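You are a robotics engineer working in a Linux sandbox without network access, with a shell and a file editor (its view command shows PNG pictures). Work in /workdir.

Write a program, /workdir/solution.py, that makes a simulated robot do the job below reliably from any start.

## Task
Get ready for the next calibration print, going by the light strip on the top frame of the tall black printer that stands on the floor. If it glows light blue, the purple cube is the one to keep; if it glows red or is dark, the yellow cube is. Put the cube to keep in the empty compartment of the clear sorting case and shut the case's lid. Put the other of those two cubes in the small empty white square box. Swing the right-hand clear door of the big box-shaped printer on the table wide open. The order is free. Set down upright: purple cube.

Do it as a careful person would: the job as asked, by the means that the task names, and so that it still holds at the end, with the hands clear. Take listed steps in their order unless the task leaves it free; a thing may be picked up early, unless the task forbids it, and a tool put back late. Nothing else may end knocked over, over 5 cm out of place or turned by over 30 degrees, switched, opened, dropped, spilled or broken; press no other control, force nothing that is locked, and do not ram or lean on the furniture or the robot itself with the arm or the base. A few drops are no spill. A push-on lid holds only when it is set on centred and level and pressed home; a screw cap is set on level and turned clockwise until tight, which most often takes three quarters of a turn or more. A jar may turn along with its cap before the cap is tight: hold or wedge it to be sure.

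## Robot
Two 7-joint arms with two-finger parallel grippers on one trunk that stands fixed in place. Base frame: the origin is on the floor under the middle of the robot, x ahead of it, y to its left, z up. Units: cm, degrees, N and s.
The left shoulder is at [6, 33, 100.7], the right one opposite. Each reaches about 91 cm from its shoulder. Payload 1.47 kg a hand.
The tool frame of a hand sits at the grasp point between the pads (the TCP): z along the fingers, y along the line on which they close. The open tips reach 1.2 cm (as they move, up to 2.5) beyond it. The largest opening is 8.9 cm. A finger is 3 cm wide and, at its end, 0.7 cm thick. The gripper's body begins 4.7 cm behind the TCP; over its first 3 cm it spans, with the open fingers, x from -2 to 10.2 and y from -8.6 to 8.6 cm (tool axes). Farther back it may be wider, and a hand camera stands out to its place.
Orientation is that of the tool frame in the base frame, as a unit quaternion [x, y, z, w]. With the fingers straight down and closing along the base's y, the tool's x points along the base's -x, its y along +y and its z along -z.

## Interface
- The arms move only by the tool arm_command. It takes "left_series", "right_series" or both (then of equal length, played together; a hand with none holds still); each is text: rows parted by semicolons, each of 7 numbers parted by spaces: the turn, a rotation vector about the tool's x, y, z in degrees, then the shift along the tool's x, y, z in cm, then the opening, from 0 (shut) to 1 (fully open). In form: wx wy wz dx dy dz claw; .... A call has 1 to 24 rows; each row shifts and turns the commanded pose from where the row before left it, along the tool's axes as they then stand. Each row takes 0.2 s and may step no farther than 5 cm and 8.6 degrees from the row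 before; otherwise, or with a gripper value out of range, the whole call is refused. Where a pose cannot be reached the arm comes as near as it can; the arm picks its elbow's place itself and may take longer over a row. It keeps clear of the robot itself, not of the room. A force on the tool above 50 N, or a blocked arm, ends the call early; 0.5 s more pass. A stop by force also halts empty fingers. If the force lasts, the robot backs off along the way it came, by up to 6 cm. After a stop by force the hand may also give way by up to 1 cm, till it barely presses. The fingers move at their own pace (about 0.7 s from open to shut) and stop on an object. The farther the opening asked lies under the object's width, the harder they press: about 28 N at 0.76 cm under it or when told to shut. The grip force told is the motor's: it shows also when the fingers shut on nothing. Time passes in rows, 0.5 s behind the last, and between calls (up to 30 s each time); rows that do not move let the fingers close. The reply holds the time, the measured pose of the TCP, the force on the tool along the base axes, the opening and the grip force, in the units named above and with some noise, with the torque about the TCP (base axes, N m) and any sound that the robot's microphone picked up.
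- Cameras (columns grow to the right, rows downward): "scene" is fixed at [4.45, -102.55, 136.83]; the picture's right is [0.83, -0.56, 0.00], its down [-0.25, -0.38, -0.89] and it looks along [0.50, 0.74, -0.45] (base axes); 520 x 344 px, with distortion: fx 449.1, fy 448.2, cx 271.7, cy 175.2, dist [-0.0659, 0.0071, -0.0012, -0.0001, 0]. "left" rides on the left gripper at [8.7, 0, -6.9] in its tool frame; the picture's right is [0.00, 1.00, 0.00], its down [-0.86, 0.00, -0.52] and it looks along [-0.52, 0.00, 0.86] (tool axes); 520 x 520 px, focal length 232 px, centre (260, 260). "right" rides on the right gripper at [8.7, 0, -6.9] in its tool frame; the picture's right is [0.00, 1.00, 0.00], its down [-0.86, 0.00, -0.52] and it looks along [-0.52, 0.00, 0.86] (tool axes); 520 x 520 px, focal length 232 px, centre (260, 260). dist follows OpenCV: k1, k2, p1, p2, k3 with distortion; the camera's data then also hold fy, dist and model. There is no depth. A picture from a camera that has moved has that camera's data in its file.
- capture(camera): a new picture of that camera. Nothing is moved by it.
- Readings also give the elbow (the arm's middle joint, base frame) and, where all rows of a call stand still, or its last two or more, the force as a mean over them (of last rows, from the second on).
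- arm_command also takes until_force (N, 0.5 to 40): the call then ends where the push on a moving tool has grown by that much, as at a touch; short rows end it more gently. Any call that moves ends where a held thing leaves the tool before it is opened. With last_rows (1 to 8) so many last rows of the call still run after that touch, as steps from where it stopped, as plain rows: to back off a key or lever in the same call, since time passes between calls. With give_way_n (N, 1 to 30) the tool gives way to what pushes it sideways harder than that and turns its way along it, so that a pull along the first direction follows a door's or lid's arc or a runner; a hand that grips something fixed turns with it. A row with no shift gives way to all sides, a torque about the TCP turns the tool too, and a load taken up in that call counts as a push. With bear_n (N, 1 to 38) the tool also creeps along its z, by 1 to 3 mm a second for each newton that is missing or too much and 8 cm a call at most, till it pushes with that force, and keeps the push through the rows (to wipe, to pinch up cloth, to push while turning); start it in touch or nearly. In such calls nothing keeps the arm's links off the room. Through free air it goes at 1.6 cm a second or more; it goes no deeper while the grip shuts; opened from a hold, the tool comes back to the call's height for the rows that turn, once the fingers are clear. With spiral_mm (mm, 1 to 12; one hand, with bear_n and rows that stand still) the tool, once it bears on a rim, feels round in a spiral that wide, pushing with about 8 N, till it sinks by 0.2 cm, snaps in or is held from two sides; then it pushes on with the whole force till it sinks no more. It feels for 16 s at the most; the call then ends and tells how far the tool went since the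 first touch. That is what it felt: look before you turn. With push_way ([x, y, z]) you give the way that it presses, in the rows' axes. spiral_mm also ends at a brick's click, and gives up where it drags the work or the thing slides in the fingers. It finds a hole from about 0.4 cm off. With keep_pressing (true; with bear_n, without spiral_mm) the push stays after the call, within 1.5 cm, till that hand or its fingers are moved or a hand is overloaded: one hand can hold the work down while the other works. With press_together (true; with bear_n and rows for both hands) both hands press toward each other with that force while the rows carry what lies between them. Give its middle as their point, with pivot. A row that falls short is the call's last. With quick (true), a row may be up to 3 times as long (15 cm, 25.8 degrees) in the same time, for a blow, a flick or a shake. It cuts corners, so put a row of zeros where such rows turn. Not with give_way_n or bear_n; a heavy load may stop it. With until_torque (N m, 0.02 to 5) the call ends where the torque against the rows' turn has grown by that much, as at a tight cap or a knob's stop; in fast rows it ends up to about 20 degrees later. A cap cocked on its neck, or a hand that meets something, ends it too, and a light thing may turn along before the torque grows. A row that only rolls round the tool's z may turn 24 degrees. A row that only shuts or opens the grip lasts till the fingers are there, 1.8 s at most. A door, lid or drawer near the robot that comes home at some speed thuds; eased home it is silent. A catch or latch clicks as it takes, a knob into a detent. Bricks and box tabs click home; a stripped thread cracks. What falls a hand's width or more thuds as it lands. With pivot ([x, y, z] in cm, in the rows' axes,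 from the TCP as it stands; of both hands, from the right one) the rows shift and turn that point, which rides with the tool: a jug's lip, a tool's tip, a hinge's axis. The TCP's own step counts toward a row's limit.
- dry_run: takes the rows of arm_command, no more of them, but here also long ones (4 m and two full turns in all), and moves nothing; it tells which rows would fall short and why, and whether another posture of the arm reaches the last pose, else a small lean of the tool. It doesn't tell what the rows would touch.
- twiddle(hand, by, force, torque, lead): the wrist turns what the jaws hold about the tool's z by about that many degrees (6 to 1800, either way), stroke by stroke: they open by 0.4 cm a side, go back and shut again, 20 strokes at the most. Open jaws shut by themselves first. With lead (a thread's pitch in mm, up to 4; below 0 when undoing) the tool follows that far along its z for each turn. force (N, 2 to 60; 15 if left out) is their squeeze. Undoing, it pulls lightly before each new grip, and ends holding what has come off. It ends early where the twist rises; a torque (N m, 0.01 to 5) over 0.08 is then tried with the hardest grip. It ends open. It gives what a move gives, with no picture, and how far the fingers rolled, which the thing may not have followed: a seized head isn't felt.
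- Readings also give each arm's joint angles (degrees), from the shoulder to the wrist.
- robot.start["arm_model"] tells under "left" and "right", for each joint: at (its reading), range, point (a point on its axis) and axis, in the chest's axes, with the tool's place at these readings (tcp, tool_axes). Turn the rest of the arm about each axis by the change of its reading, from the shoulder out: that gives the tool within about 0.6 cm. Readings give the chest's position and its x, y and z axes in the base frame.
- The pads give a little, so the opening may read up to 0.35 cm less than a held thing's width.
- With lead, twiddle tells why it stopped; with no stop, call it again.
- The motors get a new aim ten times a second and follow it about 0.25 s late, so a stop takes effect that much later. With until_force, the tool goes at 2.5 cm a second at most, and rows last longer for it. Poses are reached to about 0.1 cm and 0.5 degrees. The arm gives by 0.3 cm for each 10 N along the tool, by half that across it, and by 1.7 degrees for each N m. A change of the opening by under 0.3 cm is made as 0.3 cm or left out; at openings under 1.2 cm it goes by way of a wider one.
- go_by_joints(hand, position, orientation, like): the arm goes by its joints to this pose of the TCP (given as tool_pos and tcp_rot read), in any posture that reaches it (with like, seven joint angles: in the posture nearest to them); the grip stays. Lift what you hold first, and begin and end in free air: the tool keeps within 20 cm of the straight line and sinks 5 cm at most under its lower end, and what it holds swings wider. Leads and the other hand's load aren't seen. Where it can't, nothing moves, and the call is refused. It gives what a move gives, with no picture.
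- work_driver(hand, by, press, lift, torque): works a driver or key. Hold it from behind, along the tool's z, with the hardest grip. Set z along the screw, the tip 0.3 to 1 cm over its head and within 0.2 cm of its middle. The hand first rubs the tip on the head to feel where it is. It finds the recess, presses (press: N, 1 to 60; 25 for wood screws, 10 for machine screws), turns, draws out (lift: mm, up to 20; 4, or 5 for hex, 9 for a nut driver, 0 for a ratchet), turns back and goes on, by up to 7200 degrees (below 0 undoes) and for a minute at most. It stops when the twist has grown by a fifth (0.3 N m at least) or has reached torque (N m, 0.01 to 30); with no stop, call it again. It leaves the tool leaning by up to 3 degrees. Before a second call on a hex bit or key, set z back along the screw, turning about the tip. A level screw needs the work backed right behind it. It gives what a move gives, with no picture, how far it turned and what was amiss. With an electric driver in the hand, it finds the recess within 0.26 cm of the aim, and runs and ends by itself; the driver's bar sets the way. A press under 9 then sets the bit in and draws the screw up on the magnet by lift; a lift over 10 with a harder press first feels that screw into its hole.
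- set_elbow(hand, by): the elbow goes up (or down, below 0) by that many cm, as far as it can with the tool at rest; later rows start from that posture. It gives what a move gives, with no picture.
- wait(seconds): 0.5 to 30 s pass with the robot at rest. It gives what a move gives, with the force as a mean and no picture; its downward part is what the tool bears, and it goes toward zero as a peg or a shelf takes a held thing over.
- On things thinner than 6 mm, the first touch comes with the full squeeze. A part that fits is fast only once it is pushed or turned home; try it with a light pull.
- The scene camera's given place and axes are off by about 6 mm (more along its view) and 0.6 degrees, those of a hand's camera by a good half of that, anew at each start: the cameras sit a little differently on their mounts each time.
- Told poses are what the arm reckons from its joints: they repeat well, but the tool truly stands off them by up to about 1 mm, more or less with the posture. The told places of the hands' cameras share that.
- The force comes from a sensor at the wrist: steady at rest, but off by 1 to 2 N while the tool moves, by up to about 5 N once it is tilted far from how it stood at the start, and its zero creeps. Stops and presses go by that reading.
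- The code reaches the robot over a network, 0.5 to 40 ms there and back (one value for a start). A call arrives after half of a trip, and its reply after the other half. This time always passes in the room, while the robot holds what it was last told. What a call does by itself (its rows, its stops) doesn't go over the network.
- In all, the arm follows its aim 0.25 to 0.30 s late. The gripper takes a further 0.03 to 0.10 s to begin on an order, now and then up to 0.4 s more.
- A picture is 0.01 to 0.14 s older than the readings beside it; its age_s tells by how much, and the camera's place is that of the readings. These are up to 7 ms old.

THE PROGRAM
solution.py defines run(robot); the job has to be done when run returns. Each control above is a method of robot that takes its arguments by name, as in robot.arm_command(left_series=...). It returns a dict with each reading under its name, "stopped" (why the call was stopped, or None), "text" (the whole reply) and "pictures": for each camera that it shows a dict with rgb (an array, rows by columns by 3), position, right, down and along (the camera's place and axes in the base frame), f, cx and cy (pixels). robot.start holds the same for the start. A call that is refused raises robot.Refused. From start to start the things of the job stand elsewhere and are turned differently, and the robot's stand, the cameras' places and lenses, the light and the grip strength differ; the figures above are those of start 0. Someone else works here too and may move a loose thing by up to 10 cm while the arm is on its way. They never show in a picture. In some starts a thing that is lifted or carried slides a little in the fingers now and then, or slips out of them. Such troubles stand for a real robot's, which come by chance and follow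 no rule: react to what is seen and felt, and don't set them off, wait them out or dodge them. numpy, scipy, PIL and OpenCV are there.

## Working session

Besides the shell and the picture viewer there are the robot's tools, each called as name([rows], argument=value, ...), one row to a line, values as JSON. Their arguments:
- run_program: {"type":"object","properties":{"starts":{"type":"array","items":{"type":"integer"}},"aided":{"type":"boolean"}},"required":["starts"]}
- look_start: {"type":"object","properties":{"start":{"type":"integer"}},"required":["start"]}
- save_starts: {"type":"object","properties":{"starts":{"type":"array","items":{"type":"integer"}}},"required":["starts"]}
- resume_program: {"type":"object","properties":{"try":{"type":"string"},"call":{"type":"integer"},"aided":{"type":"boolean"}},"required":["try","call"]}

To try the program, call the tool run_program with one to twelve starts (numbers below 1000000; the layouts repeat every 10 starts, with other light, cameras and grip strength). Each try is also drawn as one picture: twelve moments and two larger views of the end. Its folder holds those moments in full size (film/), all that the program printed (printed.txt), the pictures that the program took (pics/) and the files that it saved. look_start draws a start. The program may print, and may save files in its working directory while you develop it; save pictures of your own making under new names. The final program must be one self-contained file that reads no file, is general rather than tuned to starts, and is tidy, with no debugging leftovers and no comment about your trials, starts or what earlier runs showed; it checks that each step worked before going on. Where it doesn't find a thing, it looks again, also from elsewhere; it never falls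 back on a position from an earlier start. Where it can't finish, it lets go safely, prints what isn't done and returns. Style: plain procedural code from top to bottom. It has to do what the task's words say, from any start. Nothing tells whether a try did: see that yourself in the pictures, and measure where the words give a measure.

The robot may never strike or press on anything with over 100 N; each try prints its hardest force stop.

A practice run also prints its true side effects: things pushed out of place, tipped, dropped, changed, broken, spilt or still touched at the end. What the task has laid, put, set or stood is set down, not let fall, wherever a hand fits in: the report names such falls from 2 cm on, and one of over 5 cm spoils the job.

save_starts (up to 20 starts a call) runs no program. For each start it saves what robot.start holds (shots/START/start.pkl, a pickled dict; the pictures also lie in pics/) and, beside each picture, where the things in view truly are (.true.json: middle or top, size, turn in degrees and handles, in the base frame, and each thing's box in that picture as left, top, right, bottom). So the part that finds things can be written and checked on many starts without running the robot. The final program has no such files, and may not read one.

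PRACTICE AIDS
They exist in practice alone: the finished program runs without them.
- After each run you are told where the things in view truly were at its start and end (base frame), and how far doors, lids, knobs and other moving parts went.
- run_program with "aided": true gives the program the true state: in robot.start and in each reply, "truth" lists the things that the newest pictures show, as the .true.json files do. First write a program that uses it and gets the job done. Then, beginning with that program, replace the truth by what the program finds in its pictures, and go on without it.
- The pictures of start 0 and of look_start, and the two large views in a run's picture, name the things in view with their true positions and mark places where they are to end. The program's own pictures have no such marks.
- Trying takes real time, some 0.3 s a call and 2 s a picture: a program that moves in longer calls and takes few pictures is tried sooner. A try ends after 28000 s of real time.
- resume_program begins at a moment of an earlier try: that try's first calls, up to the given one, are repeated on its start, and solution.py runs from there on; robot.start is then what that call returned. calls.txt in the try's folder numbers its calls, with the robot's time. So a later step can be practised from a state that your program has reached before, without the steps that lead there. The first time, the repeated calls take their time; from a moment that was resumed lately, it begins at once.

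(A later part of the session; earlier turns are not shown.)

```bash
cd /workdir && cat parts/20_arm.py parts/30_room.py
```

```text
# ---------------------------------------------------------------- the arms' geometry

# Right arm stretched upright, measured from its shoulder. The left arm is its mirror image.
JOINT_AXES = [(0, 0, 1), (0, 1, 0)] * 3 + [(0, 0, 1)]
JOINT_POINTS = np.array([[0, 0, 0], [0, 0, 0], [0, 0, 29.3], [5.25, 0, 29.3],
                         [-2.5, 0, 63.55], [-2.5, 0, 63.55], [-10.1, 0, 73.25]])
TCP_POINT = np.array([-10.1, 0, 88.23])
JOINT_SIGNS = {"left": np.array([-1, 1, -1, 1, -1, 1, -1]), "right": np.ones(7)}
JOINT_LOW = np.array([-170, -112, -170, 25, -170, -90, -170])
JOINT_HIGH = np.array([170, 114, 170, 172, 170, 172, 170])
JOINT_LEVERS = np.radians([60, 70, 45, 55, 24, 28, 11])   # cm of sweep for each degree

# Link, two end points, radius.
LINK_SHAPES = [
    (0, (0, 0, -24), (0, 0, -12), 5.2),
    (1, (0, 0, -8), (0, 0, 0), 5.3), (1, (0, 3.5, 0), (0, 7.2, 0), 5.3),
    (2, (0, 7.6, 4), (0, 7.2, 12.5), 5.2), (2, (0, 3.5, 12.5), (0, 0, 12.5), 5.0), (2, (0, 0, 16), (0, 0, 20), 4.5),
    (3, (1, 0, 24), (5.25, 2.2, 29.3), 4.8), (3, (5.25, -2, 29.3), (5.25, -6.3, 29.3), 5.5),
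    (4, (2.5, -6.5, 33), (-2.5, -6.2, 38.5), 5.2), (4, (-2.5, -3, 38.5), (-2.5, 0, 38.5), 4.6),
    (5, (-2.5, 0, 42), (-2.5, 0, 49), 4.4), (5, (-2.5, -2.5, 52.5), (-2.5, -5, 57), 3.9),
    (5, (-2.5, -5, 60.3), (-2.5, -4.8, 63.55), 3.9),
    (6, (-2.5, -1, 63.55), (-2.5, 2.2, 63.55), 4.0), (6, (-6.3, 1, 63.7), (-6.3, 1, 66.5), 4.2),
    (6, (-10.1, 0, 63.3), (-10.1, 0, 72.5), 4.2)]
# Gripper body and camera as balls in the tool frame.
HAND_BALLS = [(0, 2, -12.8, 3.8), (0, -2, -12.8, 3.8), (0, 2.3, -9.8, 3.5), (0, -2.3, -9.8, 3.5),
              (0, 3, -7, 2.8), (0, 0, -7, 2.8), (0, -3, -7, 2.8), (0, 4.6, -15.7, 1.5), (0, -4.6, -15.7, 1.5),
              (-3.7, 0, -8.7, 2.1), (-3.7, 0, -10.7, 2.1), (8.8, 0, -7.7, 2.2), (6.5, 0, -9.3, 1.2), (4.5, 0, -10.5, 1.2)]
GRIPPER, KNUCKLE, PAD = 7, 8, 9   # numbered on from the links
FULL_OPENING, PAD_WIDTH = 8.9, 3.0


def shoulder(hand):
    return np.array([6.0, 33.0 if hand == "left" else -33.0, NOW["chest position"][2]])


def link_frames(hand, q):
    """Frames of links 0 to 7 for rows of joint angles. The last one is the tool frame."""
    q = np.atleast_2d(q) * JOINT_SIGNS[hand]
    rots, places = [np.broadcast_to(np.eye(3), (len(q), 3, 3))], [np.broadcast_to(shoulder(hand), (len(q), 3))]
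    for axis, point, angle in zip(JOINT_AXES, JOINT_POINTS, q.T):
        rot = rots[-1] @ turn(axis, angle)
        places.append(places[-1] + rots[-1] @ point - rot @ point)
        rots.append(rot)
    places[7] = places[7] + rots[7] @ TCP_POINT
    rots[7] = rots[7] * [-1, -1, 1]
    return rots, places


def tool_pose(hand, q):
    rots, places = link_frames(hand, q)
    return places[7], rots[7]


def postures(hand, pos, rot, step=5.0):
    """Joint angles that reach the given tool poses, and the index of the pose that each row reaches."""
    pos, rot = np.reshape(pos, (-1, 3)), np.reshape(rot, (-1, 3, 3))
    index, q7 = grid(range(len(pos)), np.arange(-168, 169, step))
    index, q7 = index.astype(int), q7 + RNG.uniform(-step / 2, step / 2, len(q7))
    rot6 = (rot * [-1, -1, 1])[index] @ about_z(-q7)
    span = pos[index] + rot6 @ (JOINT_POINTS[5] - TCP_POINT) - shoulder(hand)
    upper, fore = JOINT_POINTS[3], JOINT_POINTS[4] - JOINT_POINTS[3]
    bend = ((span ** 2).sum(1) - upper @ upper - fore @ fore) / (2 * np.linalg.norm(upper) * np.linalg.norm(fore))
    q4 = np.degrees(np.arccos(np.clip(bend, -1, 1)) + np.arccos(unit(upper) @ unit(fore)))
    local = about_y(-q4) @ upper + fore
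    wrist_axis = rot6[:, :, 1]
    across = span - wrist_axis * (span * wrist_axis).sum(1, keepdims=True)
    share = local[:, 2] / (np.linalg.norm(across, axis=1) + 1e-9)
    keep = (abs(bend) < 1) & (abs(share) < 1)
    index, q7, q4, rot6, span, local, wrist_axis, across, share = (
        a[keep] for a in (index, q7, q4, rot6, span, local, wrist_axis, across, share))
    found = []
    for side in (1, -1):
        aside = side * np.sqrt(1 - share ** 2)[:, None] * np.cross(wrist_axis, unit(across))
        z4 = share[:, None] * unit(across) + aside
        x4 = (span - local[:, 2:] * z4) / local[:, :1]
        rot4 = np.stack([x4, np.cross(z4, x4), z4], axis=-1)
        a, b = rot4 @ about_y(-q4), flip(rot4) @ rot6
        q5, q6 = np.arctan2(-b[:, 0, 1], b[:, 1, 1]), np.arctan2(-b[:, 2, 0], b[:, 2, 2])
        for lean in (1, -1):
            q1, q3 = np.arctan2(lean * a[:, 1, 2], lean * a[:, 0, 2]), np.arctan2(lean * a[:, 2, 1], -lean * a[:, 2, 0])
            q2 = lean * np.arccos(np.clip(a[:, 2, 2], -1, 1))
            found.append(np.degrees(np.c_[q1, q2, q3, np.radians(q4), q5, q6, np.radians(q7)]))
    q, index = np.concatenate(found) * JOINT_SIGNS[hand], np.tile(index, 4)
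    keep = slack(q) > 0
    return q[keep], index[keep]


def slack(q):
    """Degrees to the nearest joint limit."""
    return np.minimum(q - JOINT_LOW, JOINT_HIGH - q).min(-1)


def follow(hand, q, pos, rot):
    """The postures that the least joint motion leads to at nearby tool poses, and how far these are missed."""
    q = np.array(np.atleast_2d(q), float)
    for last in (False, False, False, True):
        rots, places = link_frames(hand, q)
        error = np.c_[pos - places[7], 20 * turn_between(rots[7], rot)]
        if last:
            return q, np.linalg.norm(error, axis=1)
        axes = np.stack([rots[j] @ JOINT_AXES[j] * JOINT_SIGNS[hand][j] for j in range(7)], axis=1)
        arms = np.stack([places[7] - places[j] - rots[j] @ JOINT_POINTS[j] for j in range(7)], axis=1)
        jac = np.concatenate([np.cross(axes, arms), 20 * axes], axis=2)
        change = np.degrees(rotate(jac, np.linalg.solve(flip(jac) @ jac + 0.5 * np.eye(6), error[..., None])[..., 0]))
        q = np.clip(q + change / np.maximum(1, abs(change).max(1, keepdims=True) / 12), JOINT_LOW, JOINT_HIGH)


def tip_reach(opening):
    """How far the fingertips stand beyond the TCP: the linkage carries them outward as they close."""
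    return float(np.interp(opening, [0, 2, 4, 6, 7.5, 8.9], [2.45, 2.5, 2.38, 2.05, 1.67, 1.2]))


def hand_balls(opening):
    """Balls round the gripper in the tool frame, and the part that each belongs to."""
    half, tip = opening / 2, tip_reach(opening)
    knuckle, elbow = np.array([half + 1.0, tip - 4.6]), np.array([4.3 + 0.39 * opening, -4.1 - 0.27 * opening])
    links = [(0.6, *knuckle, 0.85), (-0.6, *knuckle, 0.85), (0, *(knuckle + elbow) / 2, 1.1), (0, *elbow, 1.1)]
    pads = [(x, half + 0.33, tip - back, 0.38) for x in (-1.17, 1.17) for back in (0.33, 1.3, 2.4, 3.6)]
    pads += [(0, half + 0.33, tip - 0.33, 0.38), (0, half + 0.7, tip - 1.5, 0.75), (0, half + 0.7, tip - 3.0, 0.75)]
    finger = np.array(links + pads)
    parts = [KNUCKLE] * len(links) + [PAD] * len(pads)
    return np.r_[HAND_BALLS, finger, finger * [1, -1, 1, 1]], [GRIPPER] * len(HAND_BALLS) + 2 * parts


def arm_balls(hand, q, opening):
    """Middles (postures x balls x 3), radii and link numbers of the balls round an arm."""
    rots, places = link_frames(hand, q)
    mirror = [1, -1 if hand == "left" else 1, 1]
    middles, radii, links = [], [], []
    for link, a, b, radius in LINK_SHAPES:
        points = np.linspace(a, b, 2 + int(np.linalg.norm(np.subtract(a, b)) / 4.3)) * mirror
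        middles.append(points @ flip(rots[link]) + places[link][:, None])
        radii += [radius] * len(points)
        links += [link] * len(points)
    balls, parts = hand_balls(opening)
    middles.append(balls[:, :3] @ flip(rots[7]) + places[7][:, None])
    return np.concatenate(middles, axis=1).astype(np.float32), np.r_[radii, balls[:, 3]], np.r_[links, parts]


# ---------------------------------------------------------------- what is in the way

TABLE_TOP = 72.0
# Furniture in room coordinates: low corner, high corner.
FURNITURE = {
    "table": ((49.3, -78, 60), (125, 200, TABLE_TOP)),
    "printer": ((53.8, -20.05, 72), (118.5, 47, 174)),
    "right hinges": ((52.6, -19.8, 80), (54, -14, 129)),
    "left hinges": ((52.6, 41, 80), (54, 46.6, 129)),
    "top flap": ((51.5, -20, 134), (54, 47, 150)),
    "left handle": ((49.7, 15.9, 99), (54, 17.7, 112.5)),
    "first post": ((79.1, -58, 72), (85, -52.1, 87)),
    "posts": ((86, -59, 72), (113, -51.8, 91)),
    "tub": ((79.5, -82, 72), (114, -56.5, 86)),
    "bag in the tub": ((80, -80, 72), (98, -60, 91)),
    "boards": ((112, -75, 72), (125, -20, 135)),
    "socket bar": ((46.5, -73, 111), (54, -64.5, 138)),
    "socket cable": ((49.3, -70.3, 138), (51.8, -67.8, 220)),
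    "cord": ((47.3, -67.6, 0), (49.5, -65.4, 113)),
    "shelves": ((0, -160, 0), (125, -93, 135)),
    "ceiling": ((-200, -200, 205), (200, 200, 220))}
DELTA_POSTS = np.array([[26.8, -49.9], [4.6, -85.5], [46.5, -87.0]])
DELTA_TOP = 99.5
# The robot's own stand, in the base frame.
STAND = {"plate": ((-17, -46, 68), (17, 46, 74)), "mast": ((-13.5, -3.5, 74), (-6.5, 3.5, 165)),
         "head": ((-15, -8, 147), (4, 8, 166))}

DOOR_HINGE = np.array([53.5, -16.9, 0.0])
DOOR_WIDTH, DOOR_BOTTOM, DOOR_TOP, DOOR_STOP = 30.4, 74.5, 133.0, 120.0
DOOR_INSET = 0.6                             # from the hinge line back to the pane's middle
HANDLE = np.array([-2.9, 26.9, 105.8])       # middle of the bar, from the hinge line of the shut door

CUBE_SIZE = 2.0
BOX_WIDTH, BOX_HEIGHT, BOX_FLOOR = 8.4, 3.5, 0.3
# The case's frame: origin on the table under the middle of the hinge, x toward the front, y along the hinge.
CASE_DEPTH, CASE_LENGTH, CASE_HEIGHT, CASE_FLOOR = 12.6, 20.0, 2.2, 0.3
LID_AXIS_HEIGHT, LID_DEPTH, LID_OPEN = 2.4, 13.3, 100.0


def in_room(points):
    """Room coordinates to base coordinates."""
    return np.asarray(points, float) @ about_z(WORLD["room"][2]).T + [*WORLD["room"][:2], 0]


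def to_room(points):
    return (np.asarray(points, float) - [*WORLD["room"][:2], 0]) @ about_z(WORLD["room"][2])


def block(origin, rot, low, high):
    """A box given by two corners in a frame, as middle, axes and half sizes."""
    return origin + rotate(rot, np.add(low, high) / 2), rot, np.subtract(high, low) / 2


def door_frame(angle):
    return WORLD["hinge"], about_z(WORLD["room"][2] + np.asarray(angle, float))


def door_blocks(angle):
    frame = door_frame(angle)
    return {"door": block(*frame, (DOOR_INSET - 0.3, 0, DOOR_BOTTOM), (DOOR_INSET + 0.3, DOOR_WIDTH, DOOR_TOP)),
            "handle": block(*frame, HANDLE - [0.8, 0.8, 6.7], HANDLE + [3.2, 0.8, 6.7])}


def thing_frame(name):
    x, y, yaw = WORLD[name]
    return np.array([x, y, TABLE_TOP]), about_z(yaw)


def case_coordinates(name):
    origin, rot = thing_frame("case")
    return (thing_frame(name)[0] - origin) @ rot


def lies_in_case(name):
    x, y, _ = case_coordinates(name)
    return 0 < x < CASE_DEPTH and abs(y) < CASE_LENGTH / 2


def cube_foot(name):
    return thing_frame(name)[0] + CASE_FLOOR * UP * lies_in_case(name)


def lid_frame(angle):
    origin, rot = thing_frame("case")
    return origin + LID_AXIS_HEIGHT * UP, rot @ about_y(-np.asarray(angle, float))


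def lid_block(angle):
    return block(*lid_frame(angle), (0, -CASE_LENGTH / 2, -0.2), (LID_DEPTH, CASE_LENGTH / 2, 0.2))


def obstacles():
    """Everything known to be in the way, by name, as blocks in the base frame."""
    room = in_room([0, 0, 0]), about_z(WORLD["room"][2])
    found = {name: block(*room, *corners) for name, corners in FURNITURE.items()}
    found.update({name: block(np.zeros(3), np.eye(3), *corners) for name, corners in STAND.items()})
    for k in range(3):
        a, b = DELTA_POSTS[k], DELTA_POSTS[(k + 1) % 3]
        frame = in_room([*a, 0]), room[1] @ about_z(np.degrees(np.arctan2(*(b - a)[::-1])))
        length = np.linalg.norm(b - a)
        found[f"delta side {k}"] = block(*frame, (-4.8, -5.5, 0), (length + 4.8, 5.5, DELTA_TOP))
    found["delta middle"] = block(*room, (14, -90, 0), (42, -64, DELTA_TOP + 1))
    found.update(door_blocks(WORLD["door"]))
    for name in ("purple", "yellow", "green"):
        if name in WORLD:
            found[name] = block(*thing_frame(name), (-1, -1, 0), (1, 1, CUBE_SIZE + 0.1))
    if "box" in WORLD:
        half, (origin, rot) = BOX_WIDTH / 2, thing_frame("box")
        for k in range(4):
            frame = origin, rot @ about_z(90 * k)
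            found[f"box wall {k}"] = block(*frame, (half - 0.5, -half, 0), (half, half, BOX_HEIGHT))
            found[f"box corner {k}"] = block(*frame, (half - 1.0, half - 1.0, 0), (half, half, BOX_HEIGHT))
    if "case" in WORLD:
        half = CASE_LENGTH / 2
        found["case"] = block(*thing_frame("case"), (0, -half, 0), (CASE_DEPTH, half, CASE_HEIGHT))
        found["lid"] = lid_block(WORLD["lid"])
    return found


def block_gap(middles, radii, middle, rot, half):
    """Gaps between balls (postures x balls) and one block."""
    middle, rot, half = (np.asarray(a, np.float32) for a in (middle, rot, half))
    local = abs((middles - middle) @ rot) - half
    outside = np.maximum(local, 0)
    return np.sqrt(np.einsum("...i,...i", outside, outside)) - radii.astype(np.float32)


def ball_gaps(a, a_radii, b, b_radii):
    square = (a * a).sum(-1)[..., None] + (b * b).sum(-1)[..., None, :] - 2 * a @ flip(b)
    return np.sqrt(np.maximum(square, 0)) - (a_radii[:, None] + b_radii).astype(np.float32)


def clearance(hand, q, opening=None, without=(), touching=(), close=False, instead=None):
    """The least gap between an arm and everything else, for rows of joint angles.

    Obstacles named in without are left out, and those in touching are left out for the pads. instead holds
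    blocks that replace the present ones. close credits the gripper with some room, as its place is known far
    better than the elbow's.
    """
    opening = NOW[hand + "_opening"] if opening is None else opening
    middles, radii, links = arm_balls(hand, q, opening)
    credit = np.float32(close * np.interp(links, [6, GRIPPER, KNUCKLE, PAD], [0, 0.8, 1.5, 1.7]))
    low, high = middles.min(0), middles.max(0)
    least = np.full(len(middles), 7.0)
    for name, (middle, rot, half) in {**obstacles(), **(instead or {})}.items():
        reach = abs(rot) @ half + 7 + radii[:, None]
        use = np.all((middle + reach > low) & (middle - reach < high), axis=1)
        use &= (links > (1 if name in STAND else 0)) & ((links < PAD) | (name not in touching))
        if use.any() and name not in without:
            least = np.minimum(least, (block_gap(middles[:, use], radii[use], middle, rot, half) + credit[use]).min(1))
    near, far = links <= 5, (links >= 3) & (links <= GRIPPER)
    apart = (links[far][None] - links[near][:, None] >= 3) | ((links[near] == 5)[:, None] & (links[far] == GRIPPER))
    own = ball_gaps(middles[:, near], radii[near], middles[:, far], radii[far])
    own += np.where((links[near] <= 1)[:, None] & (links[far] >= 6), -1.0, 2.0)   # the arm shies away from its own base
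    least = np.minimum(least, own[:, apart].min(1))
    if "other arm" not in without:
        other = HANDS[1 - HANDS.index(hand)]
        theirs, their_radii, their_links = arm_balls(other, joints(other), NOW[other + "_opening"])
        use = np.all((theirs[0] > low.min(0) - 18) & (theirs[0] < high.max(0) + 18), axis=1) & (their_links < PAD)
        if use.any():
            gaps = ball_gaps(middles[:, links > 0], radii[links > 0], theirs[0, use], their_radii[use])
            least = np.minimum(least, gaps.min((1, 2)) - 1.0)
    return least
```

```bash
cd /workdir && cat parts/40_move.py parts/52_aim.py parts/54_room.py parts/56_find.py
```

```text
# ---------------------------------------------------------------- moving

# Clearances: sought on the way through free air, good and least for planned work, and where a move is broken off.
TRAVEL_GAP, GOOD_GAP, LEAST_GAP, ALARM_GAP = 3.0, 3.0, 1.8, 1.4


def order(robot, control, **arguments):
    """Use one of the robot's controls and keep its readings."""
    try:
        reply = getattr(robot, control)(**arguments)
    except robot.Refused as why:
        raise Trouble(f"{control} was refused: {why}")
    NOW.update(reply)
    NOW["clicks"] = NOW.get("clicks", 0) + ("click" in reply["text"])
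    return reply


def joints(hand):
    return np.array(NOW[hand + "_joint angles"], float)


def hand_pose(hand):
    return np.array(NOW[hand + "_tool_pos"], float), Rotation.from_quat(NOW[hand + "_tcp_rot"]).as_matrix()


def sweep(a, b):
    """Roughly how far, in cm, the arm's parts travel between two postures."""
    return np.linalg.norm((np.asarray(b) - a) * JOINT_LEVERS, axis=-1)


def between(a, b):
    return np.linspace(a, b, 2 + int(sweep(a, b) / 1.5))


def plan_path(hand, goal):
    """Postures from the present one to the goal, with clear straight joint moves between them."""
    ends = np.array([joints(hand), goal])
    end_gaps = clearance(hand, ends)

    def clear_part(a, b, gap):
        q = between(a, b)
        need = np.minimum(gap, (end_gaps - 0.3 + 0.04 * sweep(q[:, None], ends)).min(1))
        good = np.cumprod(clearance(hand, q) >= need).astype(bool)
        return q[good], good[-1]

    for gap in (TRAVEL_GAP, 0.6 * TRAVEL_GAP):
        path = list(ends) if clear_part(*ends, gap)[1] else grow_trees(ends, lambda a, b: clear_part(a, b, gap))
        if path is not None:
            break
    else:
        raise Trouble(f"no clear way for the {hand} arm")
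    for _ in range(60 if len(path) > 2 else 0):
        dense = [(k, q) for k in range(len(path) - 1) for q in between(path[k], path[k + 1])]
        (i, a), (j, b) = (dense[n] for n in sorted(RNG.integers(len(dense), size=2)))
        if i < j and clear_part(a, b, gap)[1]:
            path = path[:i + 1] + [a, b] + path[j + 1:]
    short = [0]
    while short[-1] < len(path) - 1:
        start = short[-1]
        short.append(next((k for k in range(len(path) - 1, start + 1, -1) if clear_part(path[start], path[k], gap)[1]),
                          start + 1))
    return [path[k] for k in short]


def grow_trees(ends, clear_part):
    """Grow a tree of postures from each end until the two meet."""
    trees = [[(end, None)] for end in ends]

    def extend(tree, target):
        parent = int(sweep(np.array([node for node, _ in tree]), target).argmin())
        q, whole = clear_part(tree[parent][0], target)
        for node in ([*q[8:-1:8], q[-1]] if whole else q[4:-2:8]):
            tree.append((node, parent))
            parent = len(tree) - 1
        return whole

    def branch(tree):
        nodes, k = [], len(tree) - 1
        while k is not None:
            nodes.append(tree[k][0])
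            k = tree[k][1]
        return nodes

    for attempt in range(900):
        one, other = trees[attempt % 2], trees[1 - attempt % 2]
        size = len(one)
        around = one[RNG.integers(size)][0] if attempt % 3 else ends.mean(0)
        extend(one, np.clip(around + RNG.normal(0, RNG.choice([12, 30, 60]), 7), JOINT_LOW, JOINT_HIGH))
        if len(one) > size and extend(other, one[-1][0]):
            return branch(trees[0])[::-1] + branch(trees[1])[1:]
    return None


def swing_arm(robot, hand, goal):
    """Bring an arm to a posture by its joints, through free air."""
    for _ in range(6):
        path = plan_path(hand, goal)
        stops = [q for a, b in zip(path, path[1:])
                 for q in np.linspace(a, b, 2 + int(max(sweep(a, b) / 26, abs(b - a).max() / 45)))[1:]]
        for k, q in enumerate(stops):
            pos, rot = tool_pose(hand, q)
            reply = order(robot, "go_by_joints", hand=hand, position=pos[0].tolist(),
                          orientation=Rotation.from_matrix(rot[0]).as_quat().tolist(), like=q.tolist())
            if reply["stopped"]:
                raise Trouble(f"the {hand} arm was stopped on its way: {reply['stopped']}")
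            if k == len(stops) - 1:
                return
            planned = clearance(hand, between(q, stops[k + 1])).min()
            if clearance(hand, between(joints(hand), stops[k + 1])).min() < min(planned - 0.7, 1.5):
                break
    raise Trouble(f"the {hand} arm keeps straying from its way")


def glide(start_pos, start_rot, pos, rot, step=1.5):
    """Poses along a straight move, the start left out."""
    spin = turn_between(start_rot, rot)
    count = int(max(np.linalg.norm(pos - start_pos) / step, np.degrees(np.linalg.norm(spin)) / min(7, 4 * step))) + 1
    shares = np.arange(1, count + 1)[:, None] / count
    return start_pos + shares * (pos - start_pos), Rotation.from_rotvec(shares * spin).as_matrix() @ start_rot


def run_poses(robot, hand, places, rots, opening, **options):
    """Lead the tool through a list of poses, one row each. Returns the reply of the last call."""
    rots = np.broadcast_to(rots, (len(places), 3, 3))
    for first in range(0, len(places), 24):
        pos, rot = hand_pose(hand)
        rows = []
        for next_pos, next_rot in zip(places[first:first + 24], rots[first:first + 24]):
            spin = Rotation.from_matrix(rot.T @ next_rot).as_rotvec(degrees=True)
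            rows.append(" ".join(f"{v:.4f}" for v in (*spin, *rot.T @ (next_pos - pos), min(opening / FULL_OPENING, 1))))
            pos, rot = next_pos, next_rot
        reply = order(robot, "arm_command", **{hand + "_series": "; ".join(rows)}, **options)
        if reply["stopped"]:
            break
    return reply


def move(robot, hand, pos, rot, opening, step=1.5, **options):
    return run_poses(robot, hand, *glide(*hand_pose(hand), pos, rot, step), opening, **options)


def set_opening(robot, hand, opening):
    return order(robot, "arm_command", **{hand + "_series": f"0 0 0 0 0 0 {min(opening / FULL_OPENING, 1):.4f}"})


def merit(hand, q, gap, enough=3.5):
    """How good postures are to go to: roomy, near, and away from joint limits and singular postures."""
    return (np.minimum(gap, enough) - 0.012 * sweep(joints(hand), q) - 0.06 * np.maximum(0, 15 - slack(q))
            - 0.06 * np.maximum(0, 12 - abs(q[:, 1])) - 0.04 * np.maximum(0, 15 - abs(q[:, 5])))


def rehearse(hand, q, steps, least=0.5, jitter=0.0):
    """Predict how the arm would follow a row of tool poses from each of the postures q.

    Each step holds places, orientations (one for all, or one for each posture) and the scene for clearance().
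    jitter shakes the joints by so many degrees before each step, to show how far the prediction can be trusted.
    Returns the postures at each step and their clearance, lessened near joint limits; it is -inf once they fail.
    """
    q, alive = np.array(q, float), np.arange(len(q))
    trail, gaps = np.zeros((len(steps), *q.shape)), np.full((len(steps), len(q)), -np.inf)
    for k, (pos, rot, scene) in enumerate(steps):
        if not len(alive):
            break
        reached, miss = follow(hand, q[alive] + RNG.normal(0, jitter, (len(alive), 7)),
                               np.broadcast_to(pos, (len(q), 3))[alive], np.broadcast_to(rot, (len(q), 3, 3))[alive])
        gap = np.minimum(clearance(hand, reached, **scene), 1.0 + 0.25 * slack(reached))
        gap = np.minimum(gap, 6.0 - 0.15 * abs(reached - q[alive]).max(1))
        q[alive] = trail[k, alive] = reached
        good = (miss < 0.15) & (gap > least)
        alive = alive[good]
        gaps[k, alive] = gap[good]
    return trail, gaps


def some(count, limit):
    return np.sort(RNG.permutation(count)[:limit])


def path_gap(hand, places, rots, **scene):
    """The least clearance that the arm would have if it followed these poses now."""
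    return rehearse(hand, joints(hand)[None], [(pos, rot, scene) for pos, rot in zip(places, rots)])[1].min()


def lead(robot, hand, places, rots, opening, scene, **options):
    """Follow poses a few at a time while the arm's actual posture promises a clear way. Returns how many were reached."""
    rots = np.broadcast_to(rots, (len(places), 3, 3))
    for first in range(0, len(places), 8):
        if (path_gap(hand, places[first:first + 10], rots[first:first + 10], **scene) < ALARM_GAP
                or run_poses(robot, hand, places[first:first + 8], rots[first:first + 8], opening, **options)["stopped"]):
            return first
    return len(places)


def way_out(hand, q, **scene):
    """The posture at the end of a short straight move from a narrow place into freer air, if it needs one."""
    start_gap = clearance(hand, q, **scene)[0]
    if start_gap > (5.0 if scene.get("close") else 3.5):
        return None
    (pos,), (rot,) = tool_pose(hand, q)
    shifts = unit(0.5 * UP - 0.5 * rot[:, 2] + RNG.normal(0, 0.6, (120, 3))) * RNG.uniform(3, 9, (120, 1))
    steps = [(pos + share * shifts, rot, scene) for share in np.linspace(0, 1, 7)[1:]]
    trail, gaps = rehearse(hand, np.tile(q, (len(shifts), 1)), steps, min(start_gap, 2.0) - 0.6)
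    best = (gaps[-1] + gaps.min(0) + gaps.mean(0)).argmax()
    return trail[-1, best] if gaps[-1, best] > start_gap + 0.3 else None


def leave(robot, hand, **scene):
    """Draw the hand out of a narrow place."""
    out = way_out(hand, joints(hand), **scene)
    if out is not None:
        (pos,), (rot,) = tool_pose(hand, out)
        move(robot, hand, pos, rot, NOW[hand + "_opening"], step=0.5, until_force=12)


def travel(robot, hand, goal, **scene):
    """Bring an arm to a posture, with straight guarded moves where it starts or ends in a narrow place."""
    (pos,), (rot,) = tool_pose(hand, goal)
    direct = glide(*hand_pose(hand), pos, rot)
    if sweep(joints(hand), goal) > 8 or path_gap(hand, *direct, **scene) < LEAST_GAP:
        leave(robot, hand, close=True)
        outside = way_out(hand, goal, **scene)
        swing_arm(robot, hand, goal if outside is None else outside)
        if outside is None:
            return
    if move(robot, hand, pos, rot, NOW[hand + "_opening"], step=0.5, until_force=12)["stopped"]:
        raise Trouble(f"the {hand} hand met something on its way")


def park(robot, hand):
    """Fold an idle arm away from the door's swing and from the other arm."""
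    q1, q2, q4, q6 = grid(np.arange(-160, 161, 10), (-35, -15), (115, 140), (35, 65))
    q = np.c_[q1, q2, 0 * q1, q4, 0 * q1, q6, np.full(len(q1), np.clip(joints(hand)[6], -120, 120))]
    q = np.r_[q, joints(hand)[None]]
    middles, radii, links = arm_balls(hand, q, NOW[hand + "_opening"])
    other = shoulder(HANDS[1 - HANDS.index(hand)]) + 15 * UP
    busy = np.minimum(np.linalg.norm((middles - WORLD["hinge"])[..., :2], axis=-1) - DOOR_WIDTH,
                      np.linalg.norm(middles - other, axis=-1) - 30) - radii
    outreach = np.linalg.norm((middles - shoulder(hand))[..., :2], axis=-1).max(1)
    score = (np.minimum(clearance(hand, q), 4) + 0.25 * np.minimum(busy[:, links > 2].min(1), 22)
             - 0.1 * np.maximum(outreach, 35) - 0.004 * sweep(joints(hand), q))
    if score.argmax() < len(q) - 1:
        travel(robot, hand, q[score.argmax()])


# ---------------------------------------------------------------- aiming a hand camera

CAMERA_SIGHT = unit([-0.38, 0, 0.925])   # a line of sight that passes between the fingers' tips and the picture's top


def viewpoint(hand, target, toward_eye, distances, spread):
    """The best posture for a hand's camera to see the target from within spread degrees of a direction."""
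    count = 1500
    aside = unit(np.cross(toward_eye, RNG.normal(size=(count, 3))))
    off = np.radians(spread) * np.sqrt(RNG.uniform(size=(count, 1)))
    sight = -(np.cos(off) * unit(toward_eye) + np.sin(off) * aside)
    distance = RNG.uniform(*distances, size=(count, 1))
    right = unit(np.cross(sight, RNG.normal(size=(count, 3))))
    in_tool = np.stack([[0, 1, 0], np.cross(CAMERA_SIGHT, [0, 1, 0]), CAMERA_SIGHT], axis=-1)
    rot = np.stack([right, np.cross(sight, right), sight], axis=-1) @ in_tool.T
    q, index = postures(hand, target - distance * sight - rot @ CAMERA_PLACE, rot, step=12)
    if not len(q):
        return None, -np.inf
    cost = np.degrees(off[index, 0]) / spread + (distance[index, 0] - distances[0]) / np.ptp(distances)
    pick = np.argsort(0.5 * cost - merit(hand, q, 0) + RNG.uniform(0, 1.5, len(q)))[:2500]
    q, cost = q[pick], cost[pick]
    gap = clearance(hand, q)
    score = np.where(gap > 2.0, merit(hand, q, gap) - 0.5 * cost, -np.inf)
    return q[score.argmax()], score.max()


def look(robot, hands, target, toward_eye, distances, spread=15):
    """Take a picture of the target with whichever of the hands gets there best."""
    for wider in (1, 2):
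        choices = [viewpoint(hand, target, toward_eye, (distances[0], distances[1] * (0.6 + 0.4 * wider)), spread * wider)
                   for hand in hands]
        best = int(np.argmax([score for _, score in choices]))
        if np.isfinite(choices[best][1]):
            travel(robot, hands[best], choices[best][0])
            return picture(robot, hands[best])
    raise Trouble("no camera can be brought to where it is needed")




# ---------------------------------------------------------------- finding the room

PRINTER_FRONT = np.array([54.0, 13.35, 0.0])   # on the floor under the middle of the box printer's front


def green_parts():
    """The box printer's green hinges, catches and motor mounts, as corner points in room coordinates."""
    hinge, catch = corners((53, -20.1, 81.25), (54.75, -15.1, 88)), corners((53.5, 11.4, 73.7), (54.4, 15.4, 74.8))
    mount = np.array([(x, y, z) for z in (75.1, 78.1)
                      for x, y in ((58.7, -16), (57.4, -9), (61.7, -8.8), (66.7, -13.2), (66.5, -16.8))])
    one_side = [hinge, hinge + 39.8 * UP, mount]
    other_side = [part * [1, -1, 1] + [0, 2 * PRINTER_FRONT[1], 0] for part in one_side]
    return one_side + other_side + [catch, catch + 59 * UP, corners((108.5, 11.4, 73.5), (113.7, 15.4, 78.4))]


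def greenness(view):
    red, blue = colour_ratios(view)
    return np.clip(np.minimum(-red, -0.5 * blue) / 0.3, 0, 1)


def from_front(points, x, y, yaw):
    """Room points in the base frame, were the printer's front at x, y and turned by yaw."""
    return (points - PRINTER_FRONT) @ flip(about_z(yaw)) + np.stack([x, y, 0 * x], axis=-1)[..., None, :]


def rough_front(views):
    """The pose of the printer's front that brings its green parts nearest to green in the pictures."""
    middles = np.array([part.mean(0) for part in green_parts()])
    x, y = grid(np.arange(20, 100, 2.5), np.arange(-50, 100, 2.5))
    yaws = np.arange(-90, 91, 3.0)
    votes = np.zeros((len(yaws), len(x)))
    for view in views:
        green = cv2.morphologyEx(np.uint8(greenness(view) > 0.7), cv2.MORPH_OPEN, np.ones((2, 2), np.uint8))
        away = cv2.distanceTransform(1 - green, cv2.DIST_L2, 3) / view["focal"][0]
        for k, yaw in enumerate(yaws):
            points = from_front(middles, x, y, yaw)
            pixels = project(view, points)
            miss = sample(away, pixels) * ((points - eye(view)) @ view["axes"][2])
            votes[k] += ((np.exp(-(miss / 2.5) ** 2) - 0.15) * in_picture(view, pixels)).sum(1)
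    peaks = []
    for _ in range(4):
        k, n = np.unravel_index(votes.argmax(), votes.shape)
        peaks.append(np.array([x[n], y[n], yaws[k]]))
        votes[np.ix_(abs(yaws - yaws[k]) < 4, np.hypot(x - x[n], y - y[n]) < 3)] = -np.inf
    return peaks


def locate_room(views):
    """Set the room's pose from pictures that show the box printer. Returns how well its green parts match."""
    parts = green_parts()

    def match(pose, gradients):
        total = 0.0
        for view, gradient in zip(views, gradients):
            for part in parts:
                pixels = project(view, from_front(part, *pose))
                if in_picture(view, pixels, -40).all():
                    total += edge_strength(gradient, silhouette(pixels)).mean() * (1 if view["camera"] in HANDS else 0.3)
        return total

    poses = rough_front(views)
    for blur in (4, 2, 1):
        gradients = [slopes(greenness(view), blur, 0.1 / blur) for view in views]
        poses = [polish(lambda p: match(p, gradients), pose, [0.3 * blur] * 3) for pose in poses]
        poses = sorted(poses, key=lambda p: -match(p, gradients))[:blur // 2 or 1]
    x, y, yaw = poses[0]
    WORLD["room"] = (*from_front(np.zeros((1, 3)), x, y, yaw)[0, :2], yaw)
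    return match(poses[0], gradients)


def find_room(robot):
    """Find the room from the first pictures, or from more pictures taken with the hands turned."""
    views = [as_view(shot, camera) for camera, shot in robot.start["pictures"].items()]
    for roll in (35, -70, None):
        if locate_room(views) > 1.5:
            WORLD.update({"hinge": in_room(DOOR_HINGE), "first views": views})
            return
        for hand in HANDS if roll else ():
            pos, rot = hand_pose(hand)
            move(robot, hand, pos, rot @ about_z(roll), FULL_OPENING, until_force=8)
            views.append(picture(robot, hand))
    raise Trouble("the box printer was not found")
```

```bash
cd /workdir && cat parts/60_cubes.py parts/65_carry.py parts/90_run.py
```

```text
# ---------------------------------------------------------------- planning a cube's move

CUBE_OPENING = 3.4     # round a cube before it is gripped
TIP_LIFT = 0.4         # from the cube's foot up to the pads' lowest corner
HOVER = 4.5            # from the table up to the foot of a carried cube
TILTS = np.arange(0, 61, 5)


def tip_pose(corner, heading, tilt, flipped, opening):
    """The tool pose that puts the lowest corner of the fingertips at a point."""
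    rot = pointing(heading, tilt, flipped)
    return corner - rotate(pointing(heading, tilt), [PAD_WIDTH / 2, 0, tip_reach(opening)]), rot


def grip_pose(foot, heading, tilt, flipped):
    """The tool pose for a cube that stands at foot, with the part of the pads that dips into the case centred on it."""
    lean, dip = np.radians(tilt), CASE_HEIGHT - CASE_FLOOR - TIP_LIFT
    behind, ahead = dip * np.tan(lean), np.minimum(PAD_WIDTH * np.cos(lean), dip / np.tan(lean + 1e-6))
    corner = foot + about_z(heading)[..., 0] * ((behind - ahead) / 2)[..., None] + TIP_LIFT * UP
    return tip_pose(corner, heading, tilt, flipped, CUBE_SIZE)


def set_down_choices(target):
    """Where a cube's foot may be put for a target, the tool's heading there, and a cost for each choice."""
    if target == "case":
        origin, rot = thing_frame("case")
        depth, side = grid((7.5, 8.5, 9.5), (-90, 90))
        spots = np.c_[depth, np.full(len(depth), WORLD["compartment"]), np.full(len(depth), CASE_FLOOR)]
        return origin + spots @ rot.T, WORLD["case"][2] + side, 0.5 * (9.5 - depth)
    if target == "box":
        heading, ahead = grid(np.arange(0, 360, 15), (-0.7, 0, 0.8, 1.6))
        spots = about_z(heading)[..., 0] * ahead[:, None] + BOX_FLOOR * UP
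        return thing_frame("box")[0] + spots, heading, 0.1 * abs(ahead)
    x, y, heading = grid(np.arange(56, 75, 3), np.arange(-42, -27, 3), np.arange(0, 360, 90))
    spots = in_room(np.c_[x, y, np.full(len(x), TABLE_TOP)])
    room = np.min([block_gap(spots[None] + UP, np.zeros(len(x)), *shape)[0] for name, shape in obstacles().items()
                   if name not in ("table", WORLD["moving"])], axis=0)
    best = np.argsort(0.1 * x - np.minimum(room, 7))[:32]
    return spots[best], heading[best] + WORLD["room"][2], -0.1 * room[best]


def cube_scenes(target):
    """Arguments for clearance() while the cube is taken, carried and set down."""
    common = {"without": (WORLD["moving"],), "close": True}
    return ({**common, "opening": CUBE_OPENING, "touching": ("table", "case") if lies_in_case(WORLD["moving"]) else ("table",)},
            {**common, "opening": CUBE_SIZE},
            {**common, "opening": CUBE_SIZE + 0.8, "touching": ("table", "case") if target == "case" else ("table",)})


def carry_pose(way, share):
    """The tool pose at a share of the way from above the cube's old place to above its new one."""
    share = np.asarray(share, float)
    s = share[..., None]
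    foot = (1 - s) * way["start"] + s * way["end"] + 4 * s * (1 - s) * way["bend"]
    foot[..., 2] = TABLE_TOP + HOVER
    return grip_pose(foot, way["heading"] + way["spin"] * share ** way["lag"], way["tilt"], way["flipped"])


def best_carry(hand, q, grips, target, lifted, trials):
    """Try random ways to the target, each from one of the postures q with its grip (start, heading, tilt, flipped).

    Returns the best way with its score, or None.
    """
    taking, carrying, setting = cube_scenes(target)
    spots, headings, costs = set_down_choices(target)
    kinds, kind = np.unique(np.c_[grips["tilt"], grips["flipped"]], axis=0, return_inverse=True)
    k, choice = (a.astype(int) for a in grid(range(len(kinds)), range(len(spots))))
    there, index = postures(hand, *grip_pose(spots[choice], headings[choice], *kinds[k].T), step=15)
    pick = some(len(there), 9000)
    usable = np.zeros(len(k), bool)
    if len(pick):
        usable[index[pick][clearance(hand, there[pick], **setting) > LEAST_GAP]] = True
    start, choice = np.nonzero(usable.reshape(len(kinds), -1)[kind.ravel()])
    if not len(start):
        return None
    spin = wrap(headings[choice] - grips["heading"][start])
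    weight = np.exp(-abs(spin) / (60 if target == "box" else 200) - 3 * grips["cost"][start] - costs[choice])
    pick = RNG.choice(len(start), trials, p=weight / weight.sum())
    start, choice, spin = start[pick], choice[pick], spin[pick]
    spin -= 360 * np.sign(spin) * (RNG.uniform(60, 300, trials) < abs(spin))
    way = {name: values[start] for name, values in grips.items()}
    end = spots[choice] - about_z(headings[choice])[..., 0] * way["back"][:, None] * (0.2 if target == "case" else 1)
    way.update(end=end, spin=spin, lag=RNG.choice([1, 1, 1.7], trials),
               bend=RNG.normal(0, 3, (trials, 3)) * [1, 1, 0] * RNG.integers(2, size=(trials, 1)))
    low, rot = grip_pose(way["end"], way["heading"] + spin, way["tilt"], way["flipped"])
    steps = [(*carry_pose(way, np.full(trials, s)), carrying if s or lifted else taking) for s in np.linspace(0, 1, 15)]
    steps += [(low + rise * UP, rot, setting) for rise in (2.8, 1.4, 0)]
    trail, gaps = rehearse(hand, q[start], steps, LEAST_GAP)
    score = (np.minimum(gaps.min(0), GOOD_GAP) + 0.2 * np.minimum(gaps, GOOD_GAP + 2).mean(0) - way["cost"] - costs[choice]
             - 0.002 * abs(spin) - 0.03 * np.linalg.norm(way["bend"], axis=1))
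    best = score.argmax()
    if not np.isfinite(score[best]):
        return None
    return {"score": score[best], "gaps": gaps[:, best], "hand": hand, "target": target, "above": trail[0, best],
            **{name: values[best] for name, values in way.items()}}


def plan_transfer(target):
    """Choose the hand, the grip and the way for the cube that is to be moved. Returns None if there is none."""
    foot = cube_foot(WORLD["moving"])
    skew, back, heading, tilt, flipped = grid((0, -10, 10), (0, 0.4, 0.8), np.arange(0, 360, 90), TILTS, (0, 1))
    heading += WORLD[WORLD["moving"]][2] + skew
    start = foot - about_z(heading)[..., 0] * back[:, None]
    costs = 0.05 * abs(skew) + 0.5 * back + tilt * (0.02 if target == "case" else 0.008)
    ways = []
    for hand in HANDS:
        q, index = postures(hand, *grip_pose(start, heading, tilt, flipped), step=10)
        if not len(q):
            continue
        pick = np.argsort(costs[index] * (skew[index] != 0) + back[index] + RNG.uniform(0, 2, len(q)))[:14000]
        q, index = q[pick], index[pick]
        gap = np.minimum(clearance(hand, q, **cube_scenes(target)[0]), 1.0 + 0.25 * slack(q))
        q, index, gap = (a[gap > LEAST_GAP] for a in (q, index, gap))
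        if len(q):
            cost = GOOD_GAP - merit(hand, q, gap, GOOD_GAP) + costs[index]
            grips = {"start": start[index], "heading": heading[index], "tilt": tilt[index], "flipped": flipped[index],
                     "back": back[index], "skew": skew[index], "cost": 0.5 * cost}
            ways.append(best_carry(hand, q, grips, target, False, 1500))
    return max(filter(None, ways), key=lambda way: way["score"], default=None)


def heading_now(way):
    jaws = hand_pose(way["hand"])[1][:, 1] * (-1 if way["flipped"] else 1)
    return np.degrees(np.arctan2(jaws[1], jaws[0])) - 90


def foot_under(way):
    """Where the foot of a cube would be that the hand holds as planned."""
    return hand_pose(way["hand"])[0] - grip_pose(np.zeros(3), heading_now(way), way["tilt"], way["flipped"])[0]


def replan_carry(way, target):
    """A way to the target for the cube in the hand, from where the hand is now."""
    grip = {"start": foot_under(way), "heading": heading_now(way), "cost": 0.0,
            **{name: way[name] for name in ("tilt", "flipped", "back")}}
    grips = {name: np.array([value]) for name, value in grip.items()}
    return best_carry(way["hand"], joints(way["hand"])[None], grips, target, True, 400)


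# ---------------------------------------------------------------- moving a cube

def holds_cube(hand):
    return CUBE_SIZE - 0.5 < NOW[hand + "_opening"] < CUBE_SIZE + 0.7 and NOW[hand + "_gripper_force"] > 5


def lower(robot, hand, pos, rot, opening, beyond=0.0):
    """Go down gently to a pose and a little beyond, until something is touched. Returns the height left over."""
    if not move(robot, hand, pos + 1.8 * UP, rot, opening, step=0.3, until_force=4)["stopped"]:
        move(robot, hand, pos - beyond * UP, rot, opening, step=0.12, until_force=2.5)
    return hand_pose(hand)[0][2] - pos[2]


def rise(robot, hand, height, opening):
    pos, rot = hand_pose(hand)
    return move(robot, hand, pos + height * UP, rot, opening, step=0.6)


def shift_of(name, before):
    """How a thing has moved since it was last seen: a shift in the base frame and a turn."""
    change = np.subtract(WORLD[name], before)
    return np.array([*change[:2], 0]), wrap(change[2], 360 if name == "case" else 90)


def take_cube(robot, way):
    """Go over the cube, look at it again, grip and lift it. Returns whether it is in the hand."""
    hand, name = way["hand"], WORLD["moving"]
    travel(robot, hand, way["above"], close=True)
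    set_opening(robot, hand, CUBE_OPENING)
    before = WORLD[name]
    if name not in note_things(picture(robot, hand)):
        return False
    shift, turned = shift_of(name, before)
    pos, rot = grip_pose(way["start"] + shift, way["heading"] + turned, way["tilt"], way["flipped"])
    path = pos + np.linspace(HOVER, 0, 4)[:, None] * UP, [rot] * 4
    if np.linalg.norm(shift) > 1.2 or abs(turned) > 10 or path_gap(hand, *path, **cube_scenes("table")[0]) < ALARM_GAP:
        return False
    move(robot, hand, pos + HOVER * UP, rot, CUBE_OPENING)
    left_over = lower(robot, hand, pos, rot, CUBE_OPENING)
    if left_over < 0.5:
        set_opening(robot, hand, 0)
    if left_over < 0.5 and holds_cube(hand):
        rise(robot, hand, HOVER - left_over, 0)
        return holds_cube(hand)
    set_opening(robot, hand, CUBE_OPENING)
    rise(robot, hand, HOVER - left_over, CUBE_OPENING)
    return False


def carry_cube(robot, way):
    """Carry the cube in the hand to its target, look at that again, and set the cube down."""
    hand, name, target = way["hand"], WORLD["moving"], way["target"]
    for attempt in range(6):
        if attempt == 4:
            target = "table"
        way = replan_carry(way, target) or replan_carry(way, "table")
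        if way is None:
            raise Trouble(f"no clear way to carry the {name} cube")
        target = way["target"]
        length = np.linalg.norm(way["end"] - way["start"]) + 2 * np.linalg.norm(way["bend"])
        shares = np.linspace(0, 1, 2 + int(way["lag"] * max(length / 1.2, abs(way["spin"]) / 5)))[1:]
        lead(robot, hand, *carry_pose(way, shares), 0, cube_scenes(target)[1])
        pos, rot = grip_pose(way["end"], way["heading"] + way["spin"], way["tilt"], way["flipped"])
        WORLD[name] = (*foot_under(way)[:2], WORLD[name][2])
        if not holds_cube(hand):
            return
        if np.linalg.norm(hand_pose(hand)[0][:2] - pos[:2]) > 1:
            continue
        if target != "table":
            before = WORLD[target]
            if target not in note_things(picture(robot, hand), held=name):
                continue
            shift, turned = shift_of(target, before)
            if np.linalg.norm(shift) > 0.8 or abs(turned) > (4 if target == "case" else 15):
                continue
            spin = about_z(turned if target == "case" else 0)
            pos, rot = thing_frame(target)[0] + spin @ (pos + shift - thing_frame(target)[0]), spin @ rot
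            move(robot, hand, np.r_[pos[:2], hand_pose(hand)[0][2]], rot, 0)
        left_over = lower(robot, hand, pos, rot, 0, beyond=0.5)
        if left_over < 1.5 or not holds_cube(hand):
            set_opening(robot, hand, CUBE_SIZE + 0.8)
            rise(robot, hand, TABLE_TOP + HOVER - way["end"][2] - left_over, CUBE_SIZE + 0.8)
            return
        rise(robot, hand, TABLE_TOP + HOVER - way["end"][2] - left_over, 0)
    raise Trouble(f"found no place to set the {name} cube down")


def is_placed(name, target):
    if target == "case":
        x, y, _ = case_coordinates(name)
        return 1 < x < CASE_DEPTH - 1 and abs(y - WORLD["compartment"]) < 1.8
    origin, rot = thing_frame("box")
    return abs((thing_frame(name)[0] - origin) @ rot).max() < BOX_WIDTH / 2 - 0.8


def put_cube(robot, name, target):
    """Put a cube in the case or the box, and see that it is there."""
    WORLD["moving"] = name
    for _ in range(12):
        if is_placed(name, target):
            return
        way = plan_transfer(target) or plan_transfer("table")
        if way is None:
            raise Trouble(f"the {name} cube can't be reached")
        if take_cube(robot, way):
            carry_cube(robot, way)
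        set_opening(robot, way["hand"], CUBE_OPENING + 1)
        if name not in note_things(picture(robot, way["hand"])):
            search(robot, name)
    raise Trouble(f"the {name} cube would not go in the {target}")


# ---------------------------------------------------------------- the job

def let_go(robot):
    """Set down what a hand still holds, open the fingers and draw the hands out of narrow places."""
    for hand in HANDS:
        try:
            pos, rot = hand_pose(hand)
            if holds_cube(hand) and pos[2] < TABLE_TOP + 12:
                move(robot, hand, pos - 8 * UP, rot, 0, step=0.2, until_force=3)
            if NOW[hand + "_gripper_force"] > 5:
                set_opening(robot, hand, NOW[hand + "_opening"] + 1.5)
            leave(robot, hand, close=True)
        except Trouble as why:
            print(f"The {hand} hand may not be clear: {why}")


def attempt(robot, step, *arguments):
    """Run one step of the job. Returns why it failed, or None."""
    try:
        step(robot, *arguments)
    except Trouble as why:
        let_go(robot)
        return str(why)
    return None


def sort_cubes(robot):
    """Put both cubes away and shut the case. Returns what is left undone, with the reasons."""
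    why = attempt(robot, read_strip) or attempt(robot, survey)
    if why:
        return [f"the cubes and the lid: {why}"]
    keep, other = ("purple", "yellow") if WORLD["strip"] == "light blue" else ("yellow", "purple")
    print(f"The light strip is {WORLD['strip']}, so the {keep} cube is the one to keep.")
    failed = {}
    for name, target in 2 * [(other, "box"), (keep, "case")]:
        failed[name] = attempt(robot, put_cube, name, target)
    undone = [f"putting the {name} cube away: {why}" for name, why in failed.items() if why]
    why = "the cube to keep is not in the case" if failed[keep] else attempt(robot, shut_lid, keep)
    return undone + [f"shutting the lid: {why}"] * bool(why)


def run(robot):
    NOW.update(robot.start, clicks=0)
    WORLD.update(door=0.0, lid=LID_OPEN)
    why = attempt(robot, find_room)
    if why:
        print(f"Nothing is done: {why}")
        return
    undone = sort_cubes(robot)
    why = attempt(robot, open_door)
    for text in undone + [f"opening the door: {why}"] * bool(why):
        print(f"Not done: {text}")
    if not undone and not why:
        print("The job is done.")
```

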